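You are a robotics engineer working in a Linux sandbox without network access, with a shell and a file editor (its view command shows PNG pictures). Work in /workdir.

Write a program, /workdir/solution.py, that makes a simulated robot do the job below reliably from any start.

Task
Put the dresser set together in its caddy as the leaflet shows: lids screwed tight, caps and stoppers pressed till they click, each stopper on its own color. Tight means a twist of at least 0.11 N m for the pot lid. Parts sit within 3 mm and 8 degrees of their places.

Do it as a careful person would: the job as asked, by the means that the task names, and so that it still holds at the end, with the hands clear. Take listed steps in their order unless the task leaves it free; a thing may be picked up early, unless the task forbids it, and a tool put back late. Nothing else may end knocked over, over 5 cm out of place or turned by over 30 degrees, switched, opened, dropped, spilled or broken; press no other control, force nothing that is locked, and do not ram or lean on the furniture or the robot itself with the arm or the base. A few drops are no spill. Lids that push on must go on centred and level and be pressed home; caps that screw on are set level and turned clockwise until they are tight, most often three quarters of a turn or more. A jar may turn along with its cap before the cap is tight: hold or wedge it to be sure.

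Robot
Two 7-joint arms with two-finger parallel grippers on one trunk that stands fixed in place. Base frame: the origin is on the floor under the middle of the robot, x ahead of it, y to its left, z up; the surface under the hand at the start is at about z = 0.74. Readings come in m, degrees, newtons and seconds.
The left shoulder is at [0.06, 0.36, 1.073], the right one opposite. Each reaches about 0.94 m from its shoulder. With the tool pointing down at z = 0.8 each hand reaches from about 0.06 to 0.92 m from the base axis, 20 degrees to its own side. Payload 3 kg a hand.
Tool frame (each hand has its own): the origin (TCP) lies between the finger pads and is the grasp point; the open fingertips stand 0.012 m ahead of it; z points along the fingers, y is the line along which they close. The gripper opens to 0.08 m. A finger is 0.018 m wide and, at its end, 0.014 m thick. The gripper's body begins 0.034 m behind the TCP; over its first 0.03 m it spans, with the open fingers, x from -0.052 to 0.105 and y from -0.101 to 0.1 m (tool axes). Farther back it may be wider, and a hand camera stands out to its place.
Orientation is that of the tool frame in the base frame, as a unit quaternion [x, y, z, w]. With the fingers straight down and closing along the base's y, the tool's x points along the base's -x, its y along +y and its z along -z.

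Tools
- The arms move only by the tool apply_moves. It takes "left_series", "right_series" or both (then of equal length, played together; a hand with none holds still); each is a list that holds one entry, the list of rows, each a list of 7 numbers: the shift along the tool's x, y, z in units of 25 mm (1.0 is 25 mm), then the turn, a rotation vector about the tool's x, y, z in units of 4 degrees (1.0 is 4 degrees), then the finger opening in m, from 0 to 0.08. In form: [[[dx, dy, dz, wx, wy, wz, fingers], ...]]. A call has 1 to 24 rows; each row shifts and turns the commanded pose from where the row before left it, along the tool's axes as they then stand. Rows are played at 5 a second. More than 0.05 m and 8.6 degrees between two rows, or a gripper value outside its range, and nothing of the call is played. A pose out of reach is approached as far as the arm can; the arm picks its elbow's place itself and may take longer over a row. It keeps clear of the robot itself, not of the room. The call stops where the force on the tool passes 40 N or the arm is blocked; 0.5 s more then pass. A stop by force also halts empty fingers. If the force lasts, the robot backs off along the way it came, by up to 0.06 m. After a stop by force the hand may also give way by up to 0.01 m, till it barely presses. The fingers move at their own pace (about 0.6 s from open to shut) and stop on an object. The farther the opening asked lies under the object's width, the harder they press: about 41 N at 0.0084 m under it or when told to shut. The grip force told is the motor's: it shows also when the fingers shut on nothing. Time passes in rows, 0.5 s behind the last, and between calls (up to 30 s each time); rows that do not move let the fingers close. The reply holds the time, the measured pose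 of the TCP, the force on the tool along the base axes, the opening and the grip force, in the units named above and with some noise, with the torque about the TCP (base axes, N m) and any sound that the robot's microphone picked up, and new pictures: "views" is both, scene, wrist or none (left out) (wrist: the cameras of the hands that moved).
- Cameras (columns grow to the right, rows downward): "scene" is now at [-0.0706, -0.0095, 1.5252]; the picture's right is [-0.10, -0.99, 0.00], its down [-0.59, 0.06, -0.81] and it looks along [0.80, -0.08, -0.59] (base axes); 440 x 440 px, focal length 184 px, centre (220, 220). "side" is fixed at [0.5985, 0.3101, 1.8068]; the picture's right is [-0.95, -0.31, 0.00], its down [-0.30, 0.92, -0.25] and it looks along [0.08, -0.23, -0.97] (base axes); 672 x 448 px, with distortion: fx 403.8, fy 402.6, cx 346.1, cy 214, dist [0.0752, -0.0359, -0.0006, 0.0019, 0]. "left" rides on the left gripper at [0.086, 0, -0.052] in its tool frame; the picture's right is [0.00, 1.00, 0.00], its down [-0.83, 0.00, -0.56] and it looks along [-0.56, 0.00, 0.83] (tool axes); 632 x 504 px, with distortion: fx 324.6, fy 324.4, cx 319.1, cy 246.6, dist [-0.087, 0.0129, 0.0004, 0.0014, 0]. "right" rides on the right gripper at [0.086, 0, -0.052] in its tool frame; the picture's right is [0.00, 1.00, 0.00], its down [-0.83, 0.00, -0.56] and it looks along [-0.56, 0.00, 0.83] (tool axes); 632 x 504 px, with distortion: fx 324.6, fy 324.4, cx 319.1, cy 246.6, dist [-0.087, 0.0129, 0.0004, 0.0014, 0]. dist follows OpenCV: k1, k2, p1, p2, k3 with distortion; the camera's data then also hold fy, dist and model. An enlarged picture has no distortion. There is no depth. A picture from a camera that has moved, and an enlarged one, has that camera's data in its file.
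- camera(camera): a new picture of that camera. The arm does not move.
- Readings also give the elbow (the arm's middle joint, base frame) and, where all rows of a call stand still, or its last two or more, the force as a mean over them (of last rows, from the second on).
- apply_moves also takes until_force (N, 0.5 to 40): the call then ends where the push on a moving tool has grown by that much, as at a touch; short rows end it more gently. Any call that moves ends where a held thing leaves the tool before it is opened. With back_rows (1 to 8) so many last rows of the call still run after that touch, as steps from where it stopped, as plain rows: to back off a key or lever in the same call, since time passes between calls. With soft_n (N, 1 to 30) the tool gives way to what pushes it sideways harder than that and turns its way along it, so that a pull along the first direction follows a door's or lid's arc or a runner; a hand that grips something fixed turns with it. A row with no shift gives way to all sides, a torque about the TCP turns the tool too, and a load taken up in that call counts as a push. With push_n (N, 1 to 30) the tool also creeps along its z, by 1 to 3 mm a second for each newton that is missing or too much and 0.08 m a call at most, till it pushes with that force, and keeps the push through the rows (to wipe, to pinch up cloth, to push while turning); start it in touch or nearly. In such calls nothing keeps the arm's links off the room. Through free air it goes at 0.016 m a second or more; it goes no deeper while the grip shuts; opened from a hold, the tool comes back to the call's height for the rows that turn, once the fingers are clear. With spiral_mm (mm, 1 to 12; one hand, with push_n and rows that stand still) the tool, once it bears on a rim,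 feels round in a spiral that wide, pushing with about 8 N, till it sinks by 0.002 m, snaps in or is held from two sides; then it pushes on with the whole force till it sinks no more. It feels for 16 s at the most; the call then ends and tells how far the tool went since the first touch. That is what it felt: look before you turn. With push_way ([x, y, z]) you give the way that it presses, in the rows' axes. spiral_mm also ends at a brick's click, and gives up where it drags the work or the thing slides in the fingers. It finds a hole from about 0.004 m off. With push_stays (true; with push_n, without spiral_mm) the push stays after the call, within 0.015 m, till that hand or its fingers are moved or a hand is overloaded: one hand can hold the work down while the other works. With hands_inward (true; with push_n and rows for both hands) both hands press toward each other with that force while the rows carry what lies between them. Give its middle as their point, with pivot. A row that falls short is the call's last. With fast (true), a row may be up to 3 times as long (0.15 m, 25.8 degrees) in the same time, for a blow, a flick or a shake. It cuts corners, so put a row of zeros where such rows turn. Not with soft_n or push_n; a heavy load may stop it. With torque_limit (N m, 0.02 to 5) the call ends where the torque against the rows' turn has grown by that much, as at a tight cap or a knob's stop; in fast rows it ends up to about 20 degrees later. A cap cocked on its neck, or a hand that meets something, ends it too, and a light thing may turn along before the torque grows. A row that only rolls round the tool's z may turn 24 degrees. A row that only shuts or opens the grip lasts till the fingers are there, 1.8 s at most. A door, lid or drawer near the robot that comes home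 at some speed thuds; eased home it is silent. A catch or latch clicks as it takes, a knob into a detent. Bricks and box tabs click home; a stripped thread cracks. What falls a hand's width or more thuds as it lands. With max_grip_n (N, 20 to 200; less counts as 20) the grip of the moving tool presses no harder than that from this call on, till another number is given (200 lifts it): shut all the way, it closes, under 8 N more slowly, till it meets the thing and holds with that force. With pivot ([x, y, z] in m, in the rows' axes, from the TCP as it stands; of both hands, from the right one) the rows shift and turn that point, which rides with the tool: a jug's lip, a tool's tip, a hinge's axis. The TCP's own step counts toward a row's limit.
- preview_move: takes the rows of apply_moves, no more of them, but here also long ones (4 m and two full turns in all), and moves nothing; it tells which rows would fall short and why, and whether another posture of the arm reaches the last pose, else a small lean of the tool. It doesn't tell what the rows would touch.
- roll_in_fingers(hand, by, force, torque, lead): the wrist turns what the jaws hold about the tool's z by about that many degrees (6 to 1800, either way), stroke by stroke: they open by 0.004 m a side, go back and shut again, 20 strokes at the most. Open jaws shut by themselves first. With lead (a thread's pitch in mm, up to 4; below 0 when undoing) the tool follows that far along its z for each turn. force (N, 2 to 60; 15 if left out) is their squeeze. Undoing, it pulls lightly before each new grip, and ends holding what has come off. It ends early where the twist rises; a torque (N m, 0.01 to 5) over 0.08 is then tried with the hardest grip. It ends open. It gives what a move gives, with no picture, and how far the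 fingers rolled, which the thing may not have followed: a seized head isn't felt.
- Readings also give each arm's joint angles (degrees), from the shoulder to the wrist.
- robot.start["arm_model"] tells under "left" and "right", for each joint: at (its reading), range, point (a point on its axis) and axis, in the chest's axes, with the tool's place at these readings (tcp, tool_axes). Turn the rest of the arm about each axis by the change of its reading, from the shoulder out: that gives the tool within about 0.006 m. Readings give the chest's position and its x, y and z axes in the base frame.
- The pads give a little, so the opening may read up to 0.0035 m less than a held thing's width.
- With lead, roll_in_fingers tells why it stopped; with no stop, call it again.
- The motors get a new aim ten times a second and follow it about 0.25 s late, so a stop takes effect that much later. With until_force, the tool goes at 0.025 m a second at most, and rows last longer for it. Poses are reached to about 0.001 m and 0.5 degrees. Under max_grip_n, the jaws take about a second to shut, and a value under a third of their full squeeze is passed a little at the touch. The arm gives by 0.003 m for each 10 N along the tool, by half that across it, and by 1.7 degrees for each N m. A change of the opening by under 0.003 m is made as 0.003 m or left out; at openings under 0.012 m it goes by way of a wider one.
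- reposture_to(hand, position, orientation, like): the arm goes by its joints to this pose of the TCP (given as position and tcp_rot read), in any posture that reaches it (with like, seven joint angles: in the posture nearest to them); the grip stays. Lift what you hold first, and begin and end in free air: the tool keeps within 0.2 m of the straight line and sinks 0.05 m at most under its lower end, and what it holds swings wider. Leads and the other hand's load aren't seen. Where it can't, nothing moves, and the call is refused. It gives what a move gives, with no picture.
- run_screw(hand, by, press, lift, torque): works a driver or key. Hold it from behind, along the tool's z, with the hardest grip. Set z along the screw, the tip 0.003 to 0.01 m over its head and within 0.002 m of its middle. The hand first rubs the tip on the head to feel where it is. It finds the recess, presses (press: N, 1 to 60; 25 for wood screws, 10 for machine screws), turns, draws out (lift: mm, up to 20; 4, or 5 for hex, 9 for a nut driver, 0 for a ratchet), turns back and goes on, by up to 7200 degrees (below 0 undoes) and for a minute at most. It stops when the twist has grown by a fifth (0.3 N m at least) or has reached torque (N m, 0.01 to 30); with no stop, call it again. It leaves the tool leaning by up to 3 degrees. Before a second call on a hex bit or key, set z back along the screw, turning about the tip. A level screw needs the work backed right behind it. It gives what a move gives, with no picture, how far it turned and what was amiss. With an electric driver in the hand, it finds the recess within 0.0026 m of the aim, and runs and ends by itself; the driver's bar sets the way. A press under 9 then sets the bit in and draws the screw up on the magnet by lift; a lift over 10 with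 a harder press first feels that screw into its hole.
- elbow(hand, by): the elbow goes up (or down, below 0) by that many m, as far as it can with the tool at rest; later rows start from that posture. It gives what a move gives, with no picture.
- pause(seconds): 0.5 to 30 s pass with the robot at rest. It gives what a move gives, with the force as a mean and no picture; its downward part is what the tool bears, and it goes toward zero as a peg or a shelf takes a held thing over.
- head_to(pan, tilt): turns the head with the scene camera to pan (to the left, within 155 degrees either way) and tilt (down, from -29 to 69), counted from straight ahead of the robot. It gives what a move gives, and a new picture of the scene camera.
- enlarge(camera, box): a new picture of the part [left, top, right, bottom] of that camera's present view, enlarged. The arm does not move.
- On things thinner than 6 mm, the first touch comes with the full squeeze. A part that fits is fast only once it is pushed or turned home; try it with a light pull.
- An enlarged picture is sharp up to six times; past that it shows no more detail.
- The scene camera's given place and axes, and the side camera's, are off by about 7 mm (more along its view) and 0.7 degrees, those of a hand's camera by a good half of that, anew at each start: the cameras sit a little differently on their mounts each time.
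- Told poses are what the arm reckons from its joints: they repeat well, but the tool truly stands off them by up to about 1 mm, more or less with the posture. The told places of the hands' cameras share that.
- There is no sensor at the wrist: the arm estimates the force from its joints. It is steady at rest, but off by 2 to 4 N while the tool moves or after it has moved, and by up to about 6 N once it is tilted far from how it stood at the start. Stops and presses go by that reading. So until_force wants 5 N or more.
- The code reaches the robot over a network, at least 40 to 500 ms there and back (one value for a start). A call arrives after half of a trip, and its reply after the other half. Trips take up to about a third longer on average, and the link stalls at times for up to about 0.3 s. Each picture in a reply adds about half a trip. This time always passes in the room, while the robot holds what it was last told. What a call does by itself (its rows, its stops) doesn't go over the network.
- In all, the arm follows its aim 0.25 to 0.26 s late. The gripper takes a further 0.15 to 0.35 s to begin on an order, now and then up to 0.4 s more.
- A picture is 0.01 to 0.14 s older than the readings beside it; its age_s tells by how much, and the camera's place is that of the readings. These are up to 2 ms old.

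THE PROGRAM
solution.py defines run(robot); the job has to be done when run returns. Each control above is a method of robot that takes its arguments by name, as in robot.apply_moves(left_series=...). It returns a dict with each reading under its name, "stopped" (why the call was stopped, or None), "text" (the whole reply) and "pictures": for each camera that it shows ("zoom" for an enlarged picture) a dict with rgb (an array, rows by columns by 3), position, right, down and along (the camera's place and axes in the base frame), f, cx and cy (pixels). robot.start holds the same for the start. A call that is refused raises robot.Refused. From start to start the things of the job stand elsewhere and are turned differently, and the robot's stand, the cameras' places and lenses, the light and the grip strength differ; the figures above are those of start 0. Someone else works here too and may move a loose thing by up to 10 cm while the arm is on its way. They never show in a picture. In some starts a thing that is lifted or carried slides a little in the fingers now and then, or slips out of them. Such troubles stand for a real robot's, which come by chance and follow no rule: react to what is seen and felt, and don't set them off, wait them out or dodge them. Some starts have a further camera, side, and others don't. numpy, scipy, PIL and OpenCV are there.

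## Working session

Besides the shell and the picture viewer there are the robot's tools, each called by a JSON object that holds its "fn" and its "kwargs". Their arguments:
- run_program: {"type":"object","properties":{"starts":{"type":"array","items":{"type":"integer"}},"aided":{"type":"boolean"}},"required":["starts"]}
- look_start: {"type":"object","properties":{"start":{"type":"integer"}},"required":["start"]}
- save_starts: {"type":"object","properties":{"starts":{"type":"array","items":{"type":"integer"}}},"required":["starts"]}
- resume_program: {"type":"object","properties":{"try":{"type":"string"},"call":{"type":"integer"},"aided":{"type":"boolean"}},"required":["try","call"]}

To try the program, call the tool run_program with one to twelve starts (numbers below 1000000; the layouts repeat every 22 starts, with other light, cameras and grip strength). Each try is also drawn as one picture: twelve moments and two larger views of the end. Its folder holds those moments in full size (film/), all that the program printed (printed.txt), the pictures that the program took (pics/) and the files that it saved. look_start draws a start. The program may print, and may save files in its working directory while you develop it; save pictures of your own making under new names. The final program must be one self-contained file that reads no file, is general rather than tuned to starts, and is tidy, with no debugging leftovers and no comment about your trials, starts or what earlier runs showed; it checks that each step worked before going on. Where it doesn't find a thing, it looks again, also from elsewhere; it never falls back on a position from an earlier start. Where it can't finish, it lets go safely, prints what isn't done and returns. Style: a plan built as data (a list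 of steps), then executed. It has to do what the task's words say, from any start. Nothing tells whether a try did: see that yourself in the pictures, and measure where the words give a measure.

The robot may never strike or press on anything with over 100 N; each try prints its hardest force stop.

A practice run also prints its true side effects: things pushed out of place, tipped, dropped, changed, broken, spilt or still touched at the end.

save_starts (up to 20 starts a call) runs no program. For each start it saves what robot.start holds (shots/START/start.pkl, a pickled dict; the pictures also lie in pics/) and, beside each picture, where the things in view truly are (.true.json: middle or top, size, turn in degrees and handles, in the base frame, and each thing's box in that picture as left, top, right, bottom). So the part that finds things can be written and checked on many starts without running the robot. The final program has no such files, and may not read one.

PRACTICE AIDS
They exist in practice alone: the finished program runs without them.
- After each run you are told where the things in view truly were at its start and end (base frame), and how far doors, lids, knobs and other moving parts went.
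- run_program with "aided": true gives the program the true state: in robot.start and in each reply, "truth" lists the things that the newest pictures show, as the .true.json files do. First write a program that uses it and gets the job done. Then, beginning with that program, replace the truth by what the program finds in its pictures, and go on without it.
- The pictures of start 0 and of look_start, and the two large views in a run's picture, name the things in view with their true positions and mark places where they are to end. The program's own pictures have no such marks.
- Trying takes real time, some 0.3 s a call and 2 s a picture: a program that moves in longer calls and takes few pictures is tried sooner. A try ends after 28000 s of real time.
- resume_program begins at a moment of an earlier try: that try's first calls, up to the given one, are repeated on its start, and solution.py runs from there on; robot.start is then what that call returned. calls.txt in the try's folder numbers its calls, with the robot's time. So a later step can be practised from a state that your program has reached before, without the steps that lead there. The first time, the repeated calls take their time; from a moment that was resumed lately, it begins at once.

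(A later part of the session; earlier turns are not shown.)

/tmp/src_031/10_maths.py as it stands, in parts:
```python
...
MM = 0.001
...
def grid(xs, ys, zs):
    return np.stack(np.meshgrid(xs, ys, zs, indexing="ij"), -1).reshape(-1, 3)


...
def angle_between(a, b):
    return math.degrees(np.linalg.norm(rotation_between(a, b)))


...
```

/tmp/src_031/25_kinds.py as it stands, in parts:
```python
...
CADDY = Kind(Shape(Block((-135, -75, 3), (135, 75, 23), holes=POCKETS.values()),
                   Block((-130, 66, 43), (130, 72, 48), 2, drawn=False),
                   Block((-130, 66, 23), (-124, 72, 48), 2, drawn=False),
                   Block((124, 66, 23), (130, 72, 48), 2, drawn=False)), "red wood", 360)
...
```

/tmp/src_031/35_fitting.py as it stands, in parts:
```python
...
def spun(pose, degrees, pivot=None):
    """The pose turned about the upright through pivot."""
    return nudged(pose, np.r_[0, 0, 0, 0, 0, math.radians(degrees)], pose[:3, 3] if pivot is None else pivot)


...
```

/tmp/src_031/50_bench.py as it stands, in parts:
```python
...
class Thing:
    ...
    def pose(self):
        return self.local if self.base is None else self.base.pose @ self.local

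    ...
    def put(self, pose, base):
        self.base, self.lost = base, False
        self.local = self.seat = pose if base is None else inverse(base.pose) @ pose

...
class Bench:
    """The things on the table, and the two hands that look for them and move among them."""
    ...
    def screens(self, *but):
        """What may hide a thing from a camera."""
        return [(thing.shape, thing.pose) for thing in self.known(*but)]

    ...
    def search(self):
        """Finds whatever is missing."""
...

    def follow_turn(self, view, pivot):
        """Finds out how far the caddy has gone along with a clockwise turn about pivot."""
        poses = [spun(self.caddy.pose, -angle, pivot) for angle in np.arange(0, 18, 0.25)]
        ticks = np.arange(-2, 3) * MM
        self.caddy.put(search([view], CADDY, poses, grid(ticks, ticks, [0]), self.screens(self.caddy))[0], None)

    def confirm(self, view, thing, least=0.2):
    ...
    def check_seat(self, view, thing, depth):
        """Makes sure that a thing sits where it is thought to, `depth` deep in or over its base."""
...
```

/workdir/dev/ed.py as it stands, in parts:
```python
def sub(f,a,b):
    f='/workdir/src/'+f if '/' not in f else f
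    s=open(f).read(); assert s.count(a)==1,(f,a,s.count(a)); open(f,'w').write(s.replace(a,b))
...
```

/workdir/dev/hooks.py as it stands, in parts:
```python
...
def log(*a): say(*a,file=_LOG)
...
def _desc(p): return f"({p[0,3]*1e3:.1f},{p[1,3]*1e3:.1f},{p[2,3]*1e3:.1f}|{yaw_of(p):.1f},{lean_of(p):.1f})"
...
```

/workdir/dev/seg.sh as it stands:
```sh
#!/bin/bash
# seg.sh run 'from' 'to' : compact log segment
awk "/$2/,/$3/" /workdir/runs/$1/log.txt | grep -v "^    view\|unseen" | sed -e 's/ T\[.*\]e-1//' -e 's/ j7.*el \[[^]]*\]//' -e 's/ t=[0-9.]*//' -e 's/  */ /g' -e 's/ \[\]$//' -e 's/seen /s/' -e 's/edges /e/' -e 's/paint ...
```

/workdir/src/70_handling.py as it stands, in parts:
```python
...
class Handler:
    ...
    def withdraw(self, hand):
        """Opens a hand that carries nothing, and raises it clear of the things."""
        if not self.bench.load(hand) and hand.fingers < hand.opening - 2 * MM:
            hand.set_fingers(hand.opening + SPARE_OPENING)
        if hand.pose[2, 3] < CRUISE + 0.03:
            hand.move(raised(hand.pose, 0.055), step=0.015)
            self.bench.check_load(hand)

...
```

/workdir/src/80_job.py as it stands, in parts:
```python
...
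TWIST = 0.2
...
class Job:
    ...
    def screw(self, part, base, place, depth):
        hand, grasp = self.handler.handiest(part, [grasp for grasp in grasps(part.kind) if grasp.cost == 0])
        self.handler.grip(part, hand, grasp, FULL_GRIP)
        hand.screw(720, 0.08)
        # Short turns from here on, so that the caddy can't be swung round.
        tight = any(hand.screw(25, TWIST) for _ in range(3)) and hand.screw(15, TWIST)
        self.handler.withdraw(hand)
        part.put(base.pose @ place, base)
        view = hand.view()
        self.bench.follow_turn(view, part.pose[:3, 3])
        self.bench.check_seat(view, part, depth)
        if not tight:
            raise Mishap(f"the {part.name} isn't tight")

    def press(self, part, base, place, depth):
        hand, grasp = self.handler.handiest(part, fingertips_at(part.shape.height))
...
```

```bash
cd /workdir; cat runs/032_start56/printed.txt | cut -c1-260; ls runs | tail -4; grep -n "roll_in" runs/031_start56/calls.txt;  W=260 dev/seg.sh 031_start56 '===== screw left lid' '===== set right lid'
```

```text
start [('caddy', -80.0, 0.764), ('m pot', -79.0, 0.768), ('t lid', -80.0, 0.791)] T 0.11 F [1.1, -0.7, 0.6] j7 -23.8 []
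440 [('caddy', -80.0, 0.764), ('m pot', -81.0, 0.768), ('t lid', -159.0, 0.788)] T -0.02 F [0.3, -1.4, 1.2] j7 -104.7 ['fingers rolled: 440.0', 'strokes: 4']
720 [('caddy', -80.0, 0.764), ('m pot', -79.0, 0.768), ('t lid', 112.0, 0.787)] T -0.17 F [1.3, 0.5, -1.9] j7 -22.8 ['fingers rolled: 63.0', 'strokes: 3', 'stopped: the twist at the wrist rose to ']
25 [('caddy', -80.0, 0.764), ('m pot', -80.0, 0.768), ('t lid', 99.0, 0.787)] T 0.01 F [1.9, -1.0, -1.3] j7 -36.2 ['fingers rolled: 10.0', 'strokes: 2', 'stopped: the twist at the wrist rose to ']
15 [('caddy', -86.0, 0.764), ('m pot', -85.0, 0.768), ('t lid', 94.0, 0.787)] T -0.17 F [0.4, -1.6, -0.8] j7 -42.4 ['fingers rolled: 2.0', 'strokes: 2', 'stopped: the twist at the wrist rose to ']
grip [('caddy', -86.0, 0.764), ('m pot', -85.0, 0.768), ('t lid', 94.0, 0.787)] T -0.16 F [0.3, -1.7, -0.8] j7 -42.4 []
slow [('caddy', -86.0, 0.764), ('m pot', -87.0, 0.768), ('t lid', 92.0, 0.787)] T -0.08 F [-1.1, 0.1, -1.0] j7 -44.1 []
slow [('caddy', -86.0, 0.764), ('m pot', -88.0, 0.768), ('t lid', 91.0, 0.787)] T 0.46 F [-0.2, 1.5, -1.6] j7 -45.1 []
slow [('caddy', -88.0, 0.764), ('m pot', -90.0, 0.768), ('t lid', 89.0, 0.787)] T 0.56 F [1.0, 0.5, 0.1] j7 -46.8 []
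slow [('caddy', -90.0, 0.764), ('m pot', -92.0, 0.768), ('t lid', 87.0, 0.787)] T 0.53 F [0.8, -0.6, -1.4] j7 -48.7 []
slow [('caddy', -92.0, 0.764), ('m pot', -94.0, 0.768), ('t lid', 85.0, 0.787)] T 0.53 F [1.6, -0.6, -0.5] j7 -50.7 []
slow [('caddy', -94.0, 0.764), ('m pot', -96.0, 0.768), ('t lid', 83.0, 0.787)] T 0.4 F [2.4, -1.6, -0.5] j7 -52.5 []
031_start65
032_start56
033_start62
035_start62
72:72 226.3 s roll_in_fingers
73:73 240.3 s roll_in_fingers
74:74 254.3 s roll_in_fingers
97:97 354.4 s roll_in_fingers
98:98 368.3 s roll_in_fingers
99:99 381.9 s roll_in_fingers
===== screw left lid [63]
 [64] right (399.2,-504.5,1001.7|179.9,179.7) F[ 1.8 -0.3 0.9] g50.2/0.1
 [65] right (399.4,-504.0,1001.7|-179.9,179.7) F[ 1.3 -1. 0.8] g50.2/0.0
 [66] left (732.0,47.7,871.5|115.7,179.8) F[-0.5 0.2 -2.3] g51.8/0.1
 [67] left (731.0,45.5,874.8|115.1,179.8) F[ 1. -0.9 -1.1] g51.8/0.1
 follow caddy d=[ 0.52 -0.27 -0.39] -> (783.3,-38.4,739.7|-79.6,0.0) s0.67 e0.97 p0.90
 follow left lid d=[ 0.13 -0.06 0. ] -> (731.5,45.6,782.7|10.4,0.0) s1.00 e0.83 p0.76
 [68] left (731.2,45.3,822.6|115.1,179.8) F[ 0.1 -1.2 0.6] g51.8/0.1
 [69] left (731.0,45.5,822.0|115.2,179.8) F[ 0.9 -1.6 0.5] g51.8/0.2
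 follow caddy d=[ 0.06 -0.04 0.49] -> (783.4,-38.4,740.2|-79.6,0.0) s0.63 e0.97 p0.70
 follow left lid d=[0.02 0.03 0. ] -> (731.6,45.6,783.2|10.4,0.0) s1.00 e0.89 p0.74
 [70] left (731.7,45.6,797.9|115.5,179.9) F[ 1.4 -0.6 0.6] g51.8/0.0
 [71] left (731.6,45.6,797.9|115.5,179.9) F[ 1.1 -0.7 0.6] g41.6/37.1
 [72] left (731.2,46.2,794.6|5.8,179.8) F[-1. -0.8 -0.1] g63.4/0.1 ['fingers rolled: 483.0', 'strokes: 5', 'stopped: the twist at the wrist rose to the torque asked for']
 [73] left (731.3,46.4,794.5|-8.6,179.8) F[-0.1 -0.2 -1.6] g63.4/0.0 ['fingers rolled: 9.0', 'strokes: 2', 'stopped: the twist at the wrist rose to the torque asked for']
 [74] left (731.3,46.1,794.2|-15.3,179.7) F[ 0.6 -0.3 -0.6] g63.6/0.0 ['fingers rolled: 2.0', 'strokes: 2', 'stopped: the twist at the wrist rose to the torque asked for']
 [75] left (731.6,46.5,849.7|-15.3,179.7) F[ 0. -1.2 -2.3] g63.6/0.1
 [76] left (731.6,46.5,849.4|-15.3,179.7) F[ 0. -1.2 -2.4] g63.6/0.1
 follow caddy d=[ 0.21 -0.32 0.1 ] -> (762.2,-47.7,740.3|-93.0,0.0) s0.47 e0.89 p0.29
 HEIGHT left lid (0.1,0.1,30.2|-0.0,0.0) s0.82 e0.95 p0.65
===== set right lid [76]
```

```bash
cd /workdir; cat > dev/x_slow.py <<'EOF'
def run(robot):
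    SIDE='left' if robot.start['left_position'][2]<.85 else 'right'
    sg=1 if SIDE=='left' else -1
    def show(tag,r):
        t=robot.camera(camera=SIDE)['truth']; p=r[SIDE+'_position']
        def turn(n): 
            x=min((x for x in t if x['name']==n),key=lambda x:abs(x['centre'][1]-p[1])); return x.get('turn',x.get('yaw'))
        c,po,l=turn('dresser caddy'),turn('cream pot'),turn('pot lid')
        print(tag,'caddy',c,'pot',po,'rel',(l-po)%360,'T',r[SIDE+'_ft_torque'][2],'j7',r[SIDE+'_joint angles'][6],'grip',r[SIDE+'_grasp_force'],r[SIDE+'_opening'],'t',r['time'],(r['stopped'] or '')[:90])
    show('start',robot.start)
    show('grip',robot.apply_moves(**{SIDE+'_series':[[[0]*7]]},max_grip_n=200))
    for k in range(3):
        show('slow',robot.apply_moves(**{SIDE+'_series':[[[0,0,0,0,0,.25,0]]*24]},torque_limit=0.3))
        show('open',robot.apply_moves(**{SIDE+'_series':[[[0]*6+[.052]]]}))
        show('grip',robot.apply_moves(**{SIDE+'_series':[[[0]*7]]}))
    show('25',robot.roll_in_fingers(hand=SIDE,by=25,force=30,torque=.2,lead=3))
EOF
cp dev/x_slow.py solution.py; for r in 029_start38 029_start40 029_start43 028_start24 031_start65; do echo $r; grep roll_in runs/$r/calls.txt | head -4 | tr '\n' ' '; echo; done
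```

```text
029_start38
80 251.2 s roll_in_fingers 81 265.2 s roll_in_fingers 82 279.1 s roll_in_fingers 107 380.1 s roll_in_fingers 
029_start40
72 220.7 s roll_in_fingers 73 234.5 s roll_in_fingers 74 248.9 s roll_in_fingers 95 338.1 s roll_in_fingers 
029_start43
69 205.9 s roll_in_fingers 70 218.5 s roll_in_fingers 71 231.2 s roll_in_fingers 94 316.3 s roll_in_fingers 
028_start24
72 225.8 s roll_in_fingers 73 239.5 s roll_in_fingers 74 253.1 s roll_in_fingers 100 348.9 s roll_in_fingers 
031_start65
73 222.6 s roll_in_fingers 74 235.8 s roll_in_fingers 75 248.0 s roll_in_fingers 99 349.4 s roll_in_fingers 
```

{"fn": "resume_program", "kwargs": {"try": "031_start56", "call": 72, "aided": true}}

```text
start 56: the program ran to its end; ended at 262 s after 23 calls; force stops 0; side effects: none; picture: runs/036_start56/film.png
truly, at the start (base frame, m): dresser caddy middle [0.783, -0.038, 0.764], turned -80.0 degrees; scent bottle middle [0.765, 0.333, 0.775], turned -110.0 degrees; scent bottle middle [0.945, 0.322, 0.775], turned -108.0 degrees; scent bottle middle [0.925, 0.11, 0.775], turned -110.0 degrees; cream pot middle [0.771, 0.206, 0.76], turned -63.0 degrees; open lipstick middle [0.719, -0.257, 0.773], turned -93.0 degrees; cream pot middle [0.605, 0.272, 0.76], turned -80.0 degrees; open lipstick middle [0.717, -0.301, 0.773], turned -93.0 degrees; bottle stopper middle [0.653, -0.369, 0.765], turned -93.0 degrees; bottle stopper middle [0.658, -0.269, 0.765], turned -93.0 degrees; bottle stopper middle [0.656, -0.319, 0.765], turned -93.0 degrees; pot lid middle [0.889, -0.264, 0.748], turned -91.0 degrees; lipstick cap middle [0.714, -0.345, 0.763], turned -93.0 degrees; pot lid middle [0.829, -0.391, 0.748], turned -85.0 degrees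; lipstick cap middle [0.712, -0.389, 0.763], turned -93.0 degrees; stopper board middle [0.686, -0.321, 0.748], turned -93.0 degrees
truly, at the end (base frame, m): dresser caddy middle [0.773, -0.044, 0.764], turned -86.0 degrees; scent bottle middle [0.765, 0.333, 0.775], turned -110.0 degrees; scent bottle middle [0.945, 0.322, 0.775], turned -108.0 degrees; scent bottle middle [0.925, 0.11, 0.775], turned -110.0 degrees; cream pot middle [0.731, 0.046, 0.768], turned -86.0 degrees; open lipstick middle [0.719, -0.257, 0.773], turned -93.0 degrees; cream pot middle [0.743, -0.138, 0.768], turned -176.0 degrees; open lipstick middle [0.717, -0.301, 0.773], turned -93.0 degrees; bottle stopper middle [0.653, -0.369, 0.765], turned -93.0 degrees; bottle stopper middle [0.658, -0.269, 0.765], turned -93.0 degrees; bottle stopper middle [0.656, -0.319, 0.765], turned -93.0 degrees; pot lid middle [0.731, 0.046, 0.787], turned 93.0 degrees; lipstick cap middle [0.714, -0.345, 0.763], turned -93.0 degrees; pot lid middle [0.829, -0.391, 0.748], turned -85.0 degrees; lipstick cap middle [0.712, -0.389, 0.763], turned -93.0 degrees; stopper board middle [0.686, -0.321, 0.748], turned -93.0 degrees
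start caddy -80.0 pot -78.0 rel 189.0 T -0.2 j7 -132.5 grip 0.1 0.0634 t 226.3 the twist at the wrist rose to the torque asked for
grip caddy -80.0 pot -78.0 rel 189.0 T -0.21 j7 -132.5 grip 36.9 0.0412 t 228.5 
slow caddy -80.0 pot -81.0 rel 183.0 T -0.07 j7 -141.2 grip 36.8 0.0412 t 232.6 stopped in row 11 (left hand): the torque grew by the amount asked; the commanded pose is 
open caddy -80.0 pot -81.0 rel 183.0 T -0.06 j7 -141.2 grip 0.0 0.0522 t 234.3 
grip caddy -80.0 pot -81.0 rel 183.0 T -0.06 j7 -141.2 grip 36.9 0.0412 t 236.4 
slow caddy -80.0 pot -82.0 rel 181.0 T 0.1 j7 -144.0 grip 36.9 0.0412 t 238.5 stopped in row 4 (left hand): the torque grew by the amount asked; the commanded pose is n
open caddy -80.0 pot -82.0 rel 181.0 T 0.08 j7 -144.0 grip 0.1 0.0522 t 240.4 
grip caddy -80.0 pot -82.0 rel 181.0 T 0.08 j7 -144.0 grip 36.7 0.0412 t 242.6 
slow caddy -80.0 pot -82.0 rel 179.0 T 0.11 j7 -146.0 grip 37.3 0.0412 t 244.6 stopped in row 3 (left hand): the torque grew by the amount asked; the commanded pose is n
open caddy -80.0 pot -82.0 rel 179.0 T 0.08 j7 -146.0 grip 0.2 0.0522 t 246.3 
grip caddy -80.0 pot -82.0 rel 179.0 T 0.07 j7 -146.0 grip 37.0 0.0412 t 248.5 
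25 caddy -86.0 pot -86.0 rel 179.0 T -0.19 j7 -149.2 grip 0.0 0.0634 t 261.2 the twist at the wrist rose to the torque asked for
```

```bash
cd /workdir; cp -r src /tmp/src_036; cat > /tmp/e.py <<'EOF'
exec(open('/workdir/dev/ed.py').read())
sub('80_job.py','''        tight = any(hand.screw(25, TWIST) for _ in range(3)) and hand.screw(15, TWIST)
        self.handler.withdraw(hand)
        part.put(base.pose @ place, base)
        view = hand.view()
        self.bench.follow_turn(view, part.pose[:3, 3])
        self.bench.check_seat(view, part, depth)
''','''        tight = any(hand.screw(25, TWIST) for _ in range(3))
        part.put(base.pose @ place, base)
        # A twist that has moved the caddy was ample; any other is confirmed by a second one.
        if tight and angle_between(self.bench.caddy.pose, self.bench.turned_caddy(hand.view(), part)) < 2:
            tight = hand.screw(15, TWIST)
        self.handler.withdraw(hand)
        view = hand.view()
        self.bench.caddy.put(self.bench.turned_caddy(view, part), None)
        self.bench.check_seat(view, part, depth)
''')
sub('50_bench.py','''    def follow_turn(self, view, pivot):
        """Finds out how far the caddy has gone along with a clockwise turn about pivot."""
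        poses = [spun(self.caddy.pose, -angle, pivot) for angle in np.arange(0, 18, 0.25)]
        ticks = np.arange(-2, 3) * MM
        self.caddy.put(search([view], CADDY, poses, grid(ticks, ticks, [0]), self.screens(self.caddy))[0], None)
''','''    def turned_caddy(self, view, lid):
        """The pose of the caddy, which may have gone along with the clockwise turn of a lid."""
        poses = [spun(self.caddy.pose, -angle, lid.pose[:3, 3]) for angle in np.arange(0, 18, 0.25)]
        ticks = np.arange(-2, 3) * MM
        return search([view], CADDY, poses, grid(ticks, ticks, [0]), self.screens(self.caddy))[0]
''')
EOF
python /tmp/e.py; cat >> dev/hooks.py <<'EOF'
_tc=Bench.turned_caddy
def _tcd(self,view,lid):
    r=_tc(self,view,lid); log(f"      TURNED {angle_between(r,self.caddy.pose):.2f} {_desc(r)}"); return r
Bench.turned_caddy=_tcd
EOF
python dev/build.py dev/hooks.py; cat src/10_maths.py src/30_vision.py
```

```text
2072 lines
# ----------------------------------------------------------------- geometry

MM = 0.001
UP = np.array([0.0, 0.0, 1.0])


def unit(v):
    return v / np.maximum(np.linalg.norm(v, axis=-1, keepdims=True), 1e-12)


def dot(a, b):
    return (a * b).sum(-1)


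def grid(xs, ys, zs):
    return np.stack(np.meshgrid(xs, ys, zs, indexing="ij"), -1).reshape(-1, 3)


def frame(position=(0, 0, 0), rotation=None):
    """A 4 x 4 pose."""
    pose = np.eye(4)
    pose[:3, 3] = position
    if rotation is not None:
        pose[:3, :3] = rotation
    return pose


def turn(axis, degrees):
    return Rotation.from_euler(axis, degrees, degrees=True).as_matrix()


def upright(x, y, z, yaw=0.0):
    return frame((x, y, z), turn("z", yaw))


def inverse(pose):
    back = pose[:3, :3].T
    return frame(-back @ pose[:3, 3], back)


def carry(pose, points):
    return np.asarray(points) @ pose[:3, :3].T + pose[:3, 3]


def shifted(pose, by):
    return frame(pose[:3, 3] + by, pose[:3, :3])


def raised(pose, by):
    return shifted(pose, UP * by)


def nudged(pose, step, pivot):
    """The pose shifted by step[:3] and turned by the rotation vector step[3:] about pivot."""
    rot = Rotation.from_rotvec(step[3:]).as_matrix()
    return frame(pivot + step[:3] + rot @ (pose[:3, 3] - pivot), rot @ pose[:3, :3])


def rotation_between(a, b):
    """Rotation vector (base axes, radians) that turns pose a into pose b."""
    return Rotation.from_matrix(b[:3, :3] @ a[:3, :3].T).as_rotvec()


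def angle_between(a, b):
    return math.degrees(np.linalg.norm(rotation_between(a, b)))


def gap_between(a, b):
    return float(np.linalg.norm(a[:3, 3] - b[:3, 3]))


def offset_between(a, b):
    """Horizontal distance."""
    return float(np.linalg.norm(a[:2, 3] - b[:2, 3]))


def yaw_of(pose):
    return math.degrees(math.atan2(pose[1, 0], pose[0, 0]))


def lean_of(pose):
    return math.degrees(math.acos(np.clip(pose[2, 2], -1, 1)))


def is_upright(pose):
    return lean_of(pose) < 5


def wrap(degrees, period=360.0):
    return (degrees + period / 2) % period - period / 2
# ------------------------------------------------------------------- vision


class View:
    """One picture of a hand's camera (its axes: x right, y down, z along the view)."""

    def __init__(self, picture, tool, mount, fingers, grey=None):
        self.rgb = picture["rgb"]
        self.tool, self.pose, self.fingers = tool, tool @ mount, fingers
        self.focal = np.array([picture["f"], picture.get("fy", picture["f"])])
        self.centre = np.array([picture["cx"], picture["cy"]]) - 0.5
        self.dist = np.array(picture.get("dist", np.zeros(5)), float)
        self.size = np.array(self.rgb.shape[1::-1])
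        self.grey = self.table_colour() if grey is None else grey
        self.paint, self.blanked = functools.cache(self.likeness), np.zeros(self.rgb.shape[:2], np.uint8)

    def table_colour(self):
        """The commonest colour at the table's level round the middle of the view."""
        middle = self.on_plane([self.centre], TABLE)[0]
        points = middle + grid(np.linspace(-0.2, 0.2, 25), np.linspace(-0.3, 0.3, 35), [0])
        colours = self.sample(self.rgb, self.pixels(points[self.unscreened(points)])).astype(np.float32) + 1
        tint = np.ptp(np.log(colours), axis=1)
        return np.median(colours[tint < np.percentile(tint, 25) + 0.1], axis=0)

    def hues(self):
        """Log brightness, red/green and blue/green against the table."""
        rgb = (cv2.GaussianBlur(self.rgb.astype(np.float32), (0, 0), 1.2) + 1) / self.grey
        return np.log(np.dstack([rgb.mean(2), rgb[..., 0] / rgb[..., 1], rgb[..., 2] / rgb[..., 1]]))

    def likeness(self, paint):
        """How well each pixel matches a paint, from 0 to 1."""
        middle, spread = np.array(PAINTS[paint], np.float32)
        return 1 / (1 + (((self.hues - middle) / spread) ** 2).sum(2) ** 3) * (1 - self.blanked)

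    def blank(self, solids):
        """Leaves the colour of these (solid, pose) out of account."""
        for solid, pose in solids:
            pixels = self.pixels(carry(pose, solid.skin(np.linalg.norm(solid.high - solid.low) / 10)))
            if self.shows(pixels).any():
                border = cv2.convexHull(np.clip(pixels, -4000, 4000).round().astype(np.int32))
                cv2.polylines(cv2.fillConvexPoly(self.blanked, border, 1), [border], True, 1, 5)
        self.paint.cache_clear()

    def slopes(self):
        """The picture's edges as (xx, xy, yy) products of its gradient."""
        level = 64 / np.sqrt(self.tones[..., :1] + 0.03)
        gx, gy = (level * cv2.Sobel(self.tones, -1, *way) / 8 for way in ((1, 0), (0, 1)))
        return np.dstack([(gx * gx).sum(2), (gx * gy).sum(2), (gy * gy).sum(2)])

    def tones(self):
        """Smoothed brightness and two colour contrasts, in linear light so that blur doesn't move an edge."""
        mix = np.array([[0.33, 0.34, 0.33], [1.0, -1.0, 0.0], [0.45, 0.45, -0.9]], np.float32)
        return cv2.GaussianBlur((self.rgb.astype(np.float32) / 128) ** 2 @ mix.T, (0, 0), 0.9)

    def pixels(self, points):
        local = carry(inverse(self.pose), points)
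        x, y = np.moveaxis(local[..., :2] / np.maximum(local[..., 2:], 1e-3), -1, 0)
        k1, k2, p1, p2, _ = self.dist
        r2 = np.minimum(x * x + y * y, 3.0)
        grow = 1 + k1 * r2 + k2 * r2 * r2
        bent = (x * grow + 2 * p1 * x * y + p2 * (r2 + 2 * x * x), y * grow + p1 * (r2 + 2 * y * y) + 2 * p2 * x * y)
        return np.stack(bent, -1) * self.focal + self.centre

    def on_plane(self, pixels, z):
        """Where the rays of these pixels meet the level z."""
        matrix = np.array([[self.focal[0], 0, self.centre[0]], [0, self.focal[1], self.centre[1]], [0, 0, 1]])
        flat = cv2.undistortPoints(np.array(pixels, float).reshape(-1, 1, 2), matrix, self.dist)[:, 0]
        rays = np.c_[flat, np.ones(len(flat))] @ self.pose[:3, :3].T
        return self.pose[:3, 3] + rays * ((z - self.pose[2, 3]) / np.minimum(rays[:, 2:], -1e-3))

    def shows(self, pixels, border=3):
        return ((pixels > border) & (pixels < self.size - 1 - border)).all(-1)

    def scale(self, point):
        """Pixels a metre at this point."""
        return self.focal[0] / max(carry(inverse(self.pose), point)[2], 0.03)

    def sample(self, image, pixels):
        if not len(pixels):
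            return np.zeros(pixels.shape[:-1] + image.shape[2:])
        where = pixels.reshape(len(pixels), -1, 2).astype(np.float32)
        values = cv2.remap(image, where, None, cv2.INTER_LINEAR, borderMode=cv2.BORDER_REPLICATE)
        return values.reshape(pixels.shape[:-1] + image.shape[2:])

    def unscreened(self, points, others=()):
        """Which points are in the picture and hidden neither by the fingers nor by others: (shape, pose)."""
        free = self.shows(self.pixels(points))
        for shape, pose in [(self.fingers, self.tool), *others]:
            back = inverse(pose)
            free[free] = ~shape.hides(carry(back, points[free]), carry(back, self.pose[:3, 3]), 1.0 * MM)
        return free


class Outline:
    """The edges that a shape at a pose should show in a view."""

    def __init__(self, view, shape, pose, others=(), samples=60):
        self.view = view
        scale = view.scale(carry(pose, shape.middle))
        spacing = max(2.0 / scale, shape.size / samples)
        points, tangents = shape.outline(carry(inverse(pose), view.pose[:3, 3]), spacing)
        self.total = len(points)
        free = view.unscreened(carry(pose, points), others)
        self.local = points[free]
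        self.points = carry(pose, self.local)
        self.pixels = view.pixels(self.points)
        self.along = unit(view.pixels(self.points + 1e-4 * tangents[free] @ pose[:3, :3].T) - self.pixels)
        self.across = self.along[:, ::-1] * [1, -1]
        moves = (view.pixels(self.points[:, None] + 1e-5 * np.eye(3)) - self.pixels[:, None]) / 1e-5
        self.gain = np.einsum("nkp,np->nk", moves, self.across)

    def __len__(self):
        return len(self.points)

    def motion(self, pivot):
        """Pixels that each edge moves across itself for a shift and a turn about pivot."""
        return np.hstack([self.gain, np.cross(self.points - pivot, self.gain)])

    def contrast(self, reach):
        """Edge strength across the outline, in half-pixel steps from -reach to reach."""
        steps = np.arange(-2 * reach - 1, 2 * reach + 2) / 2
        spots = (self.pixels[:, None, None] + steps[None, :, None, None] * self.across[:, None, None]
                 + np.array([-1.5, 0, 1.5])[None, None, :, None] * self.along[:, None, None])
        tones = self.view.sample(self.view.tones, spots).mean(2)
        level = np.sqrt(tones[..., 0].mean(1, keepdims=True) + 0.03)
        return 64 * np.linalg.norm(tones[:, 2:] - tones[:, :-2], axis=-1) / level

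    def matches(self, reach):
        """Offset (pixels) of the likeliest edge from each point, and a weight for it."""
        whole = int(math.ceil(reach)) + 1
        strength = self.contrast(whole)
        before, here, after = strength[:, :-2], strength[:, 1:-1], strength[:, 2:]
        steps = np.arange(-2 * whole + 1, 2 * whole) / 2
        merit = np.where((here >= before) & (here > after), here, 0) * np.exp(-(steps / reach) ** 2)
        rows, best = np.arange(len(merit)), merit.argmax(1)
        a, b, c = before[rows, best], here[rows, best], after[rows, best]
        offset = steps[best] + 0.25 * np.clip((a - c) / np.minimum(a - 2 * b + c, -1e-6), -2, 2)
        return offset, np.where(merit[rows, best] > 0, np.clip((b - 1.2) / 3.0, 0, 1), 0)
```

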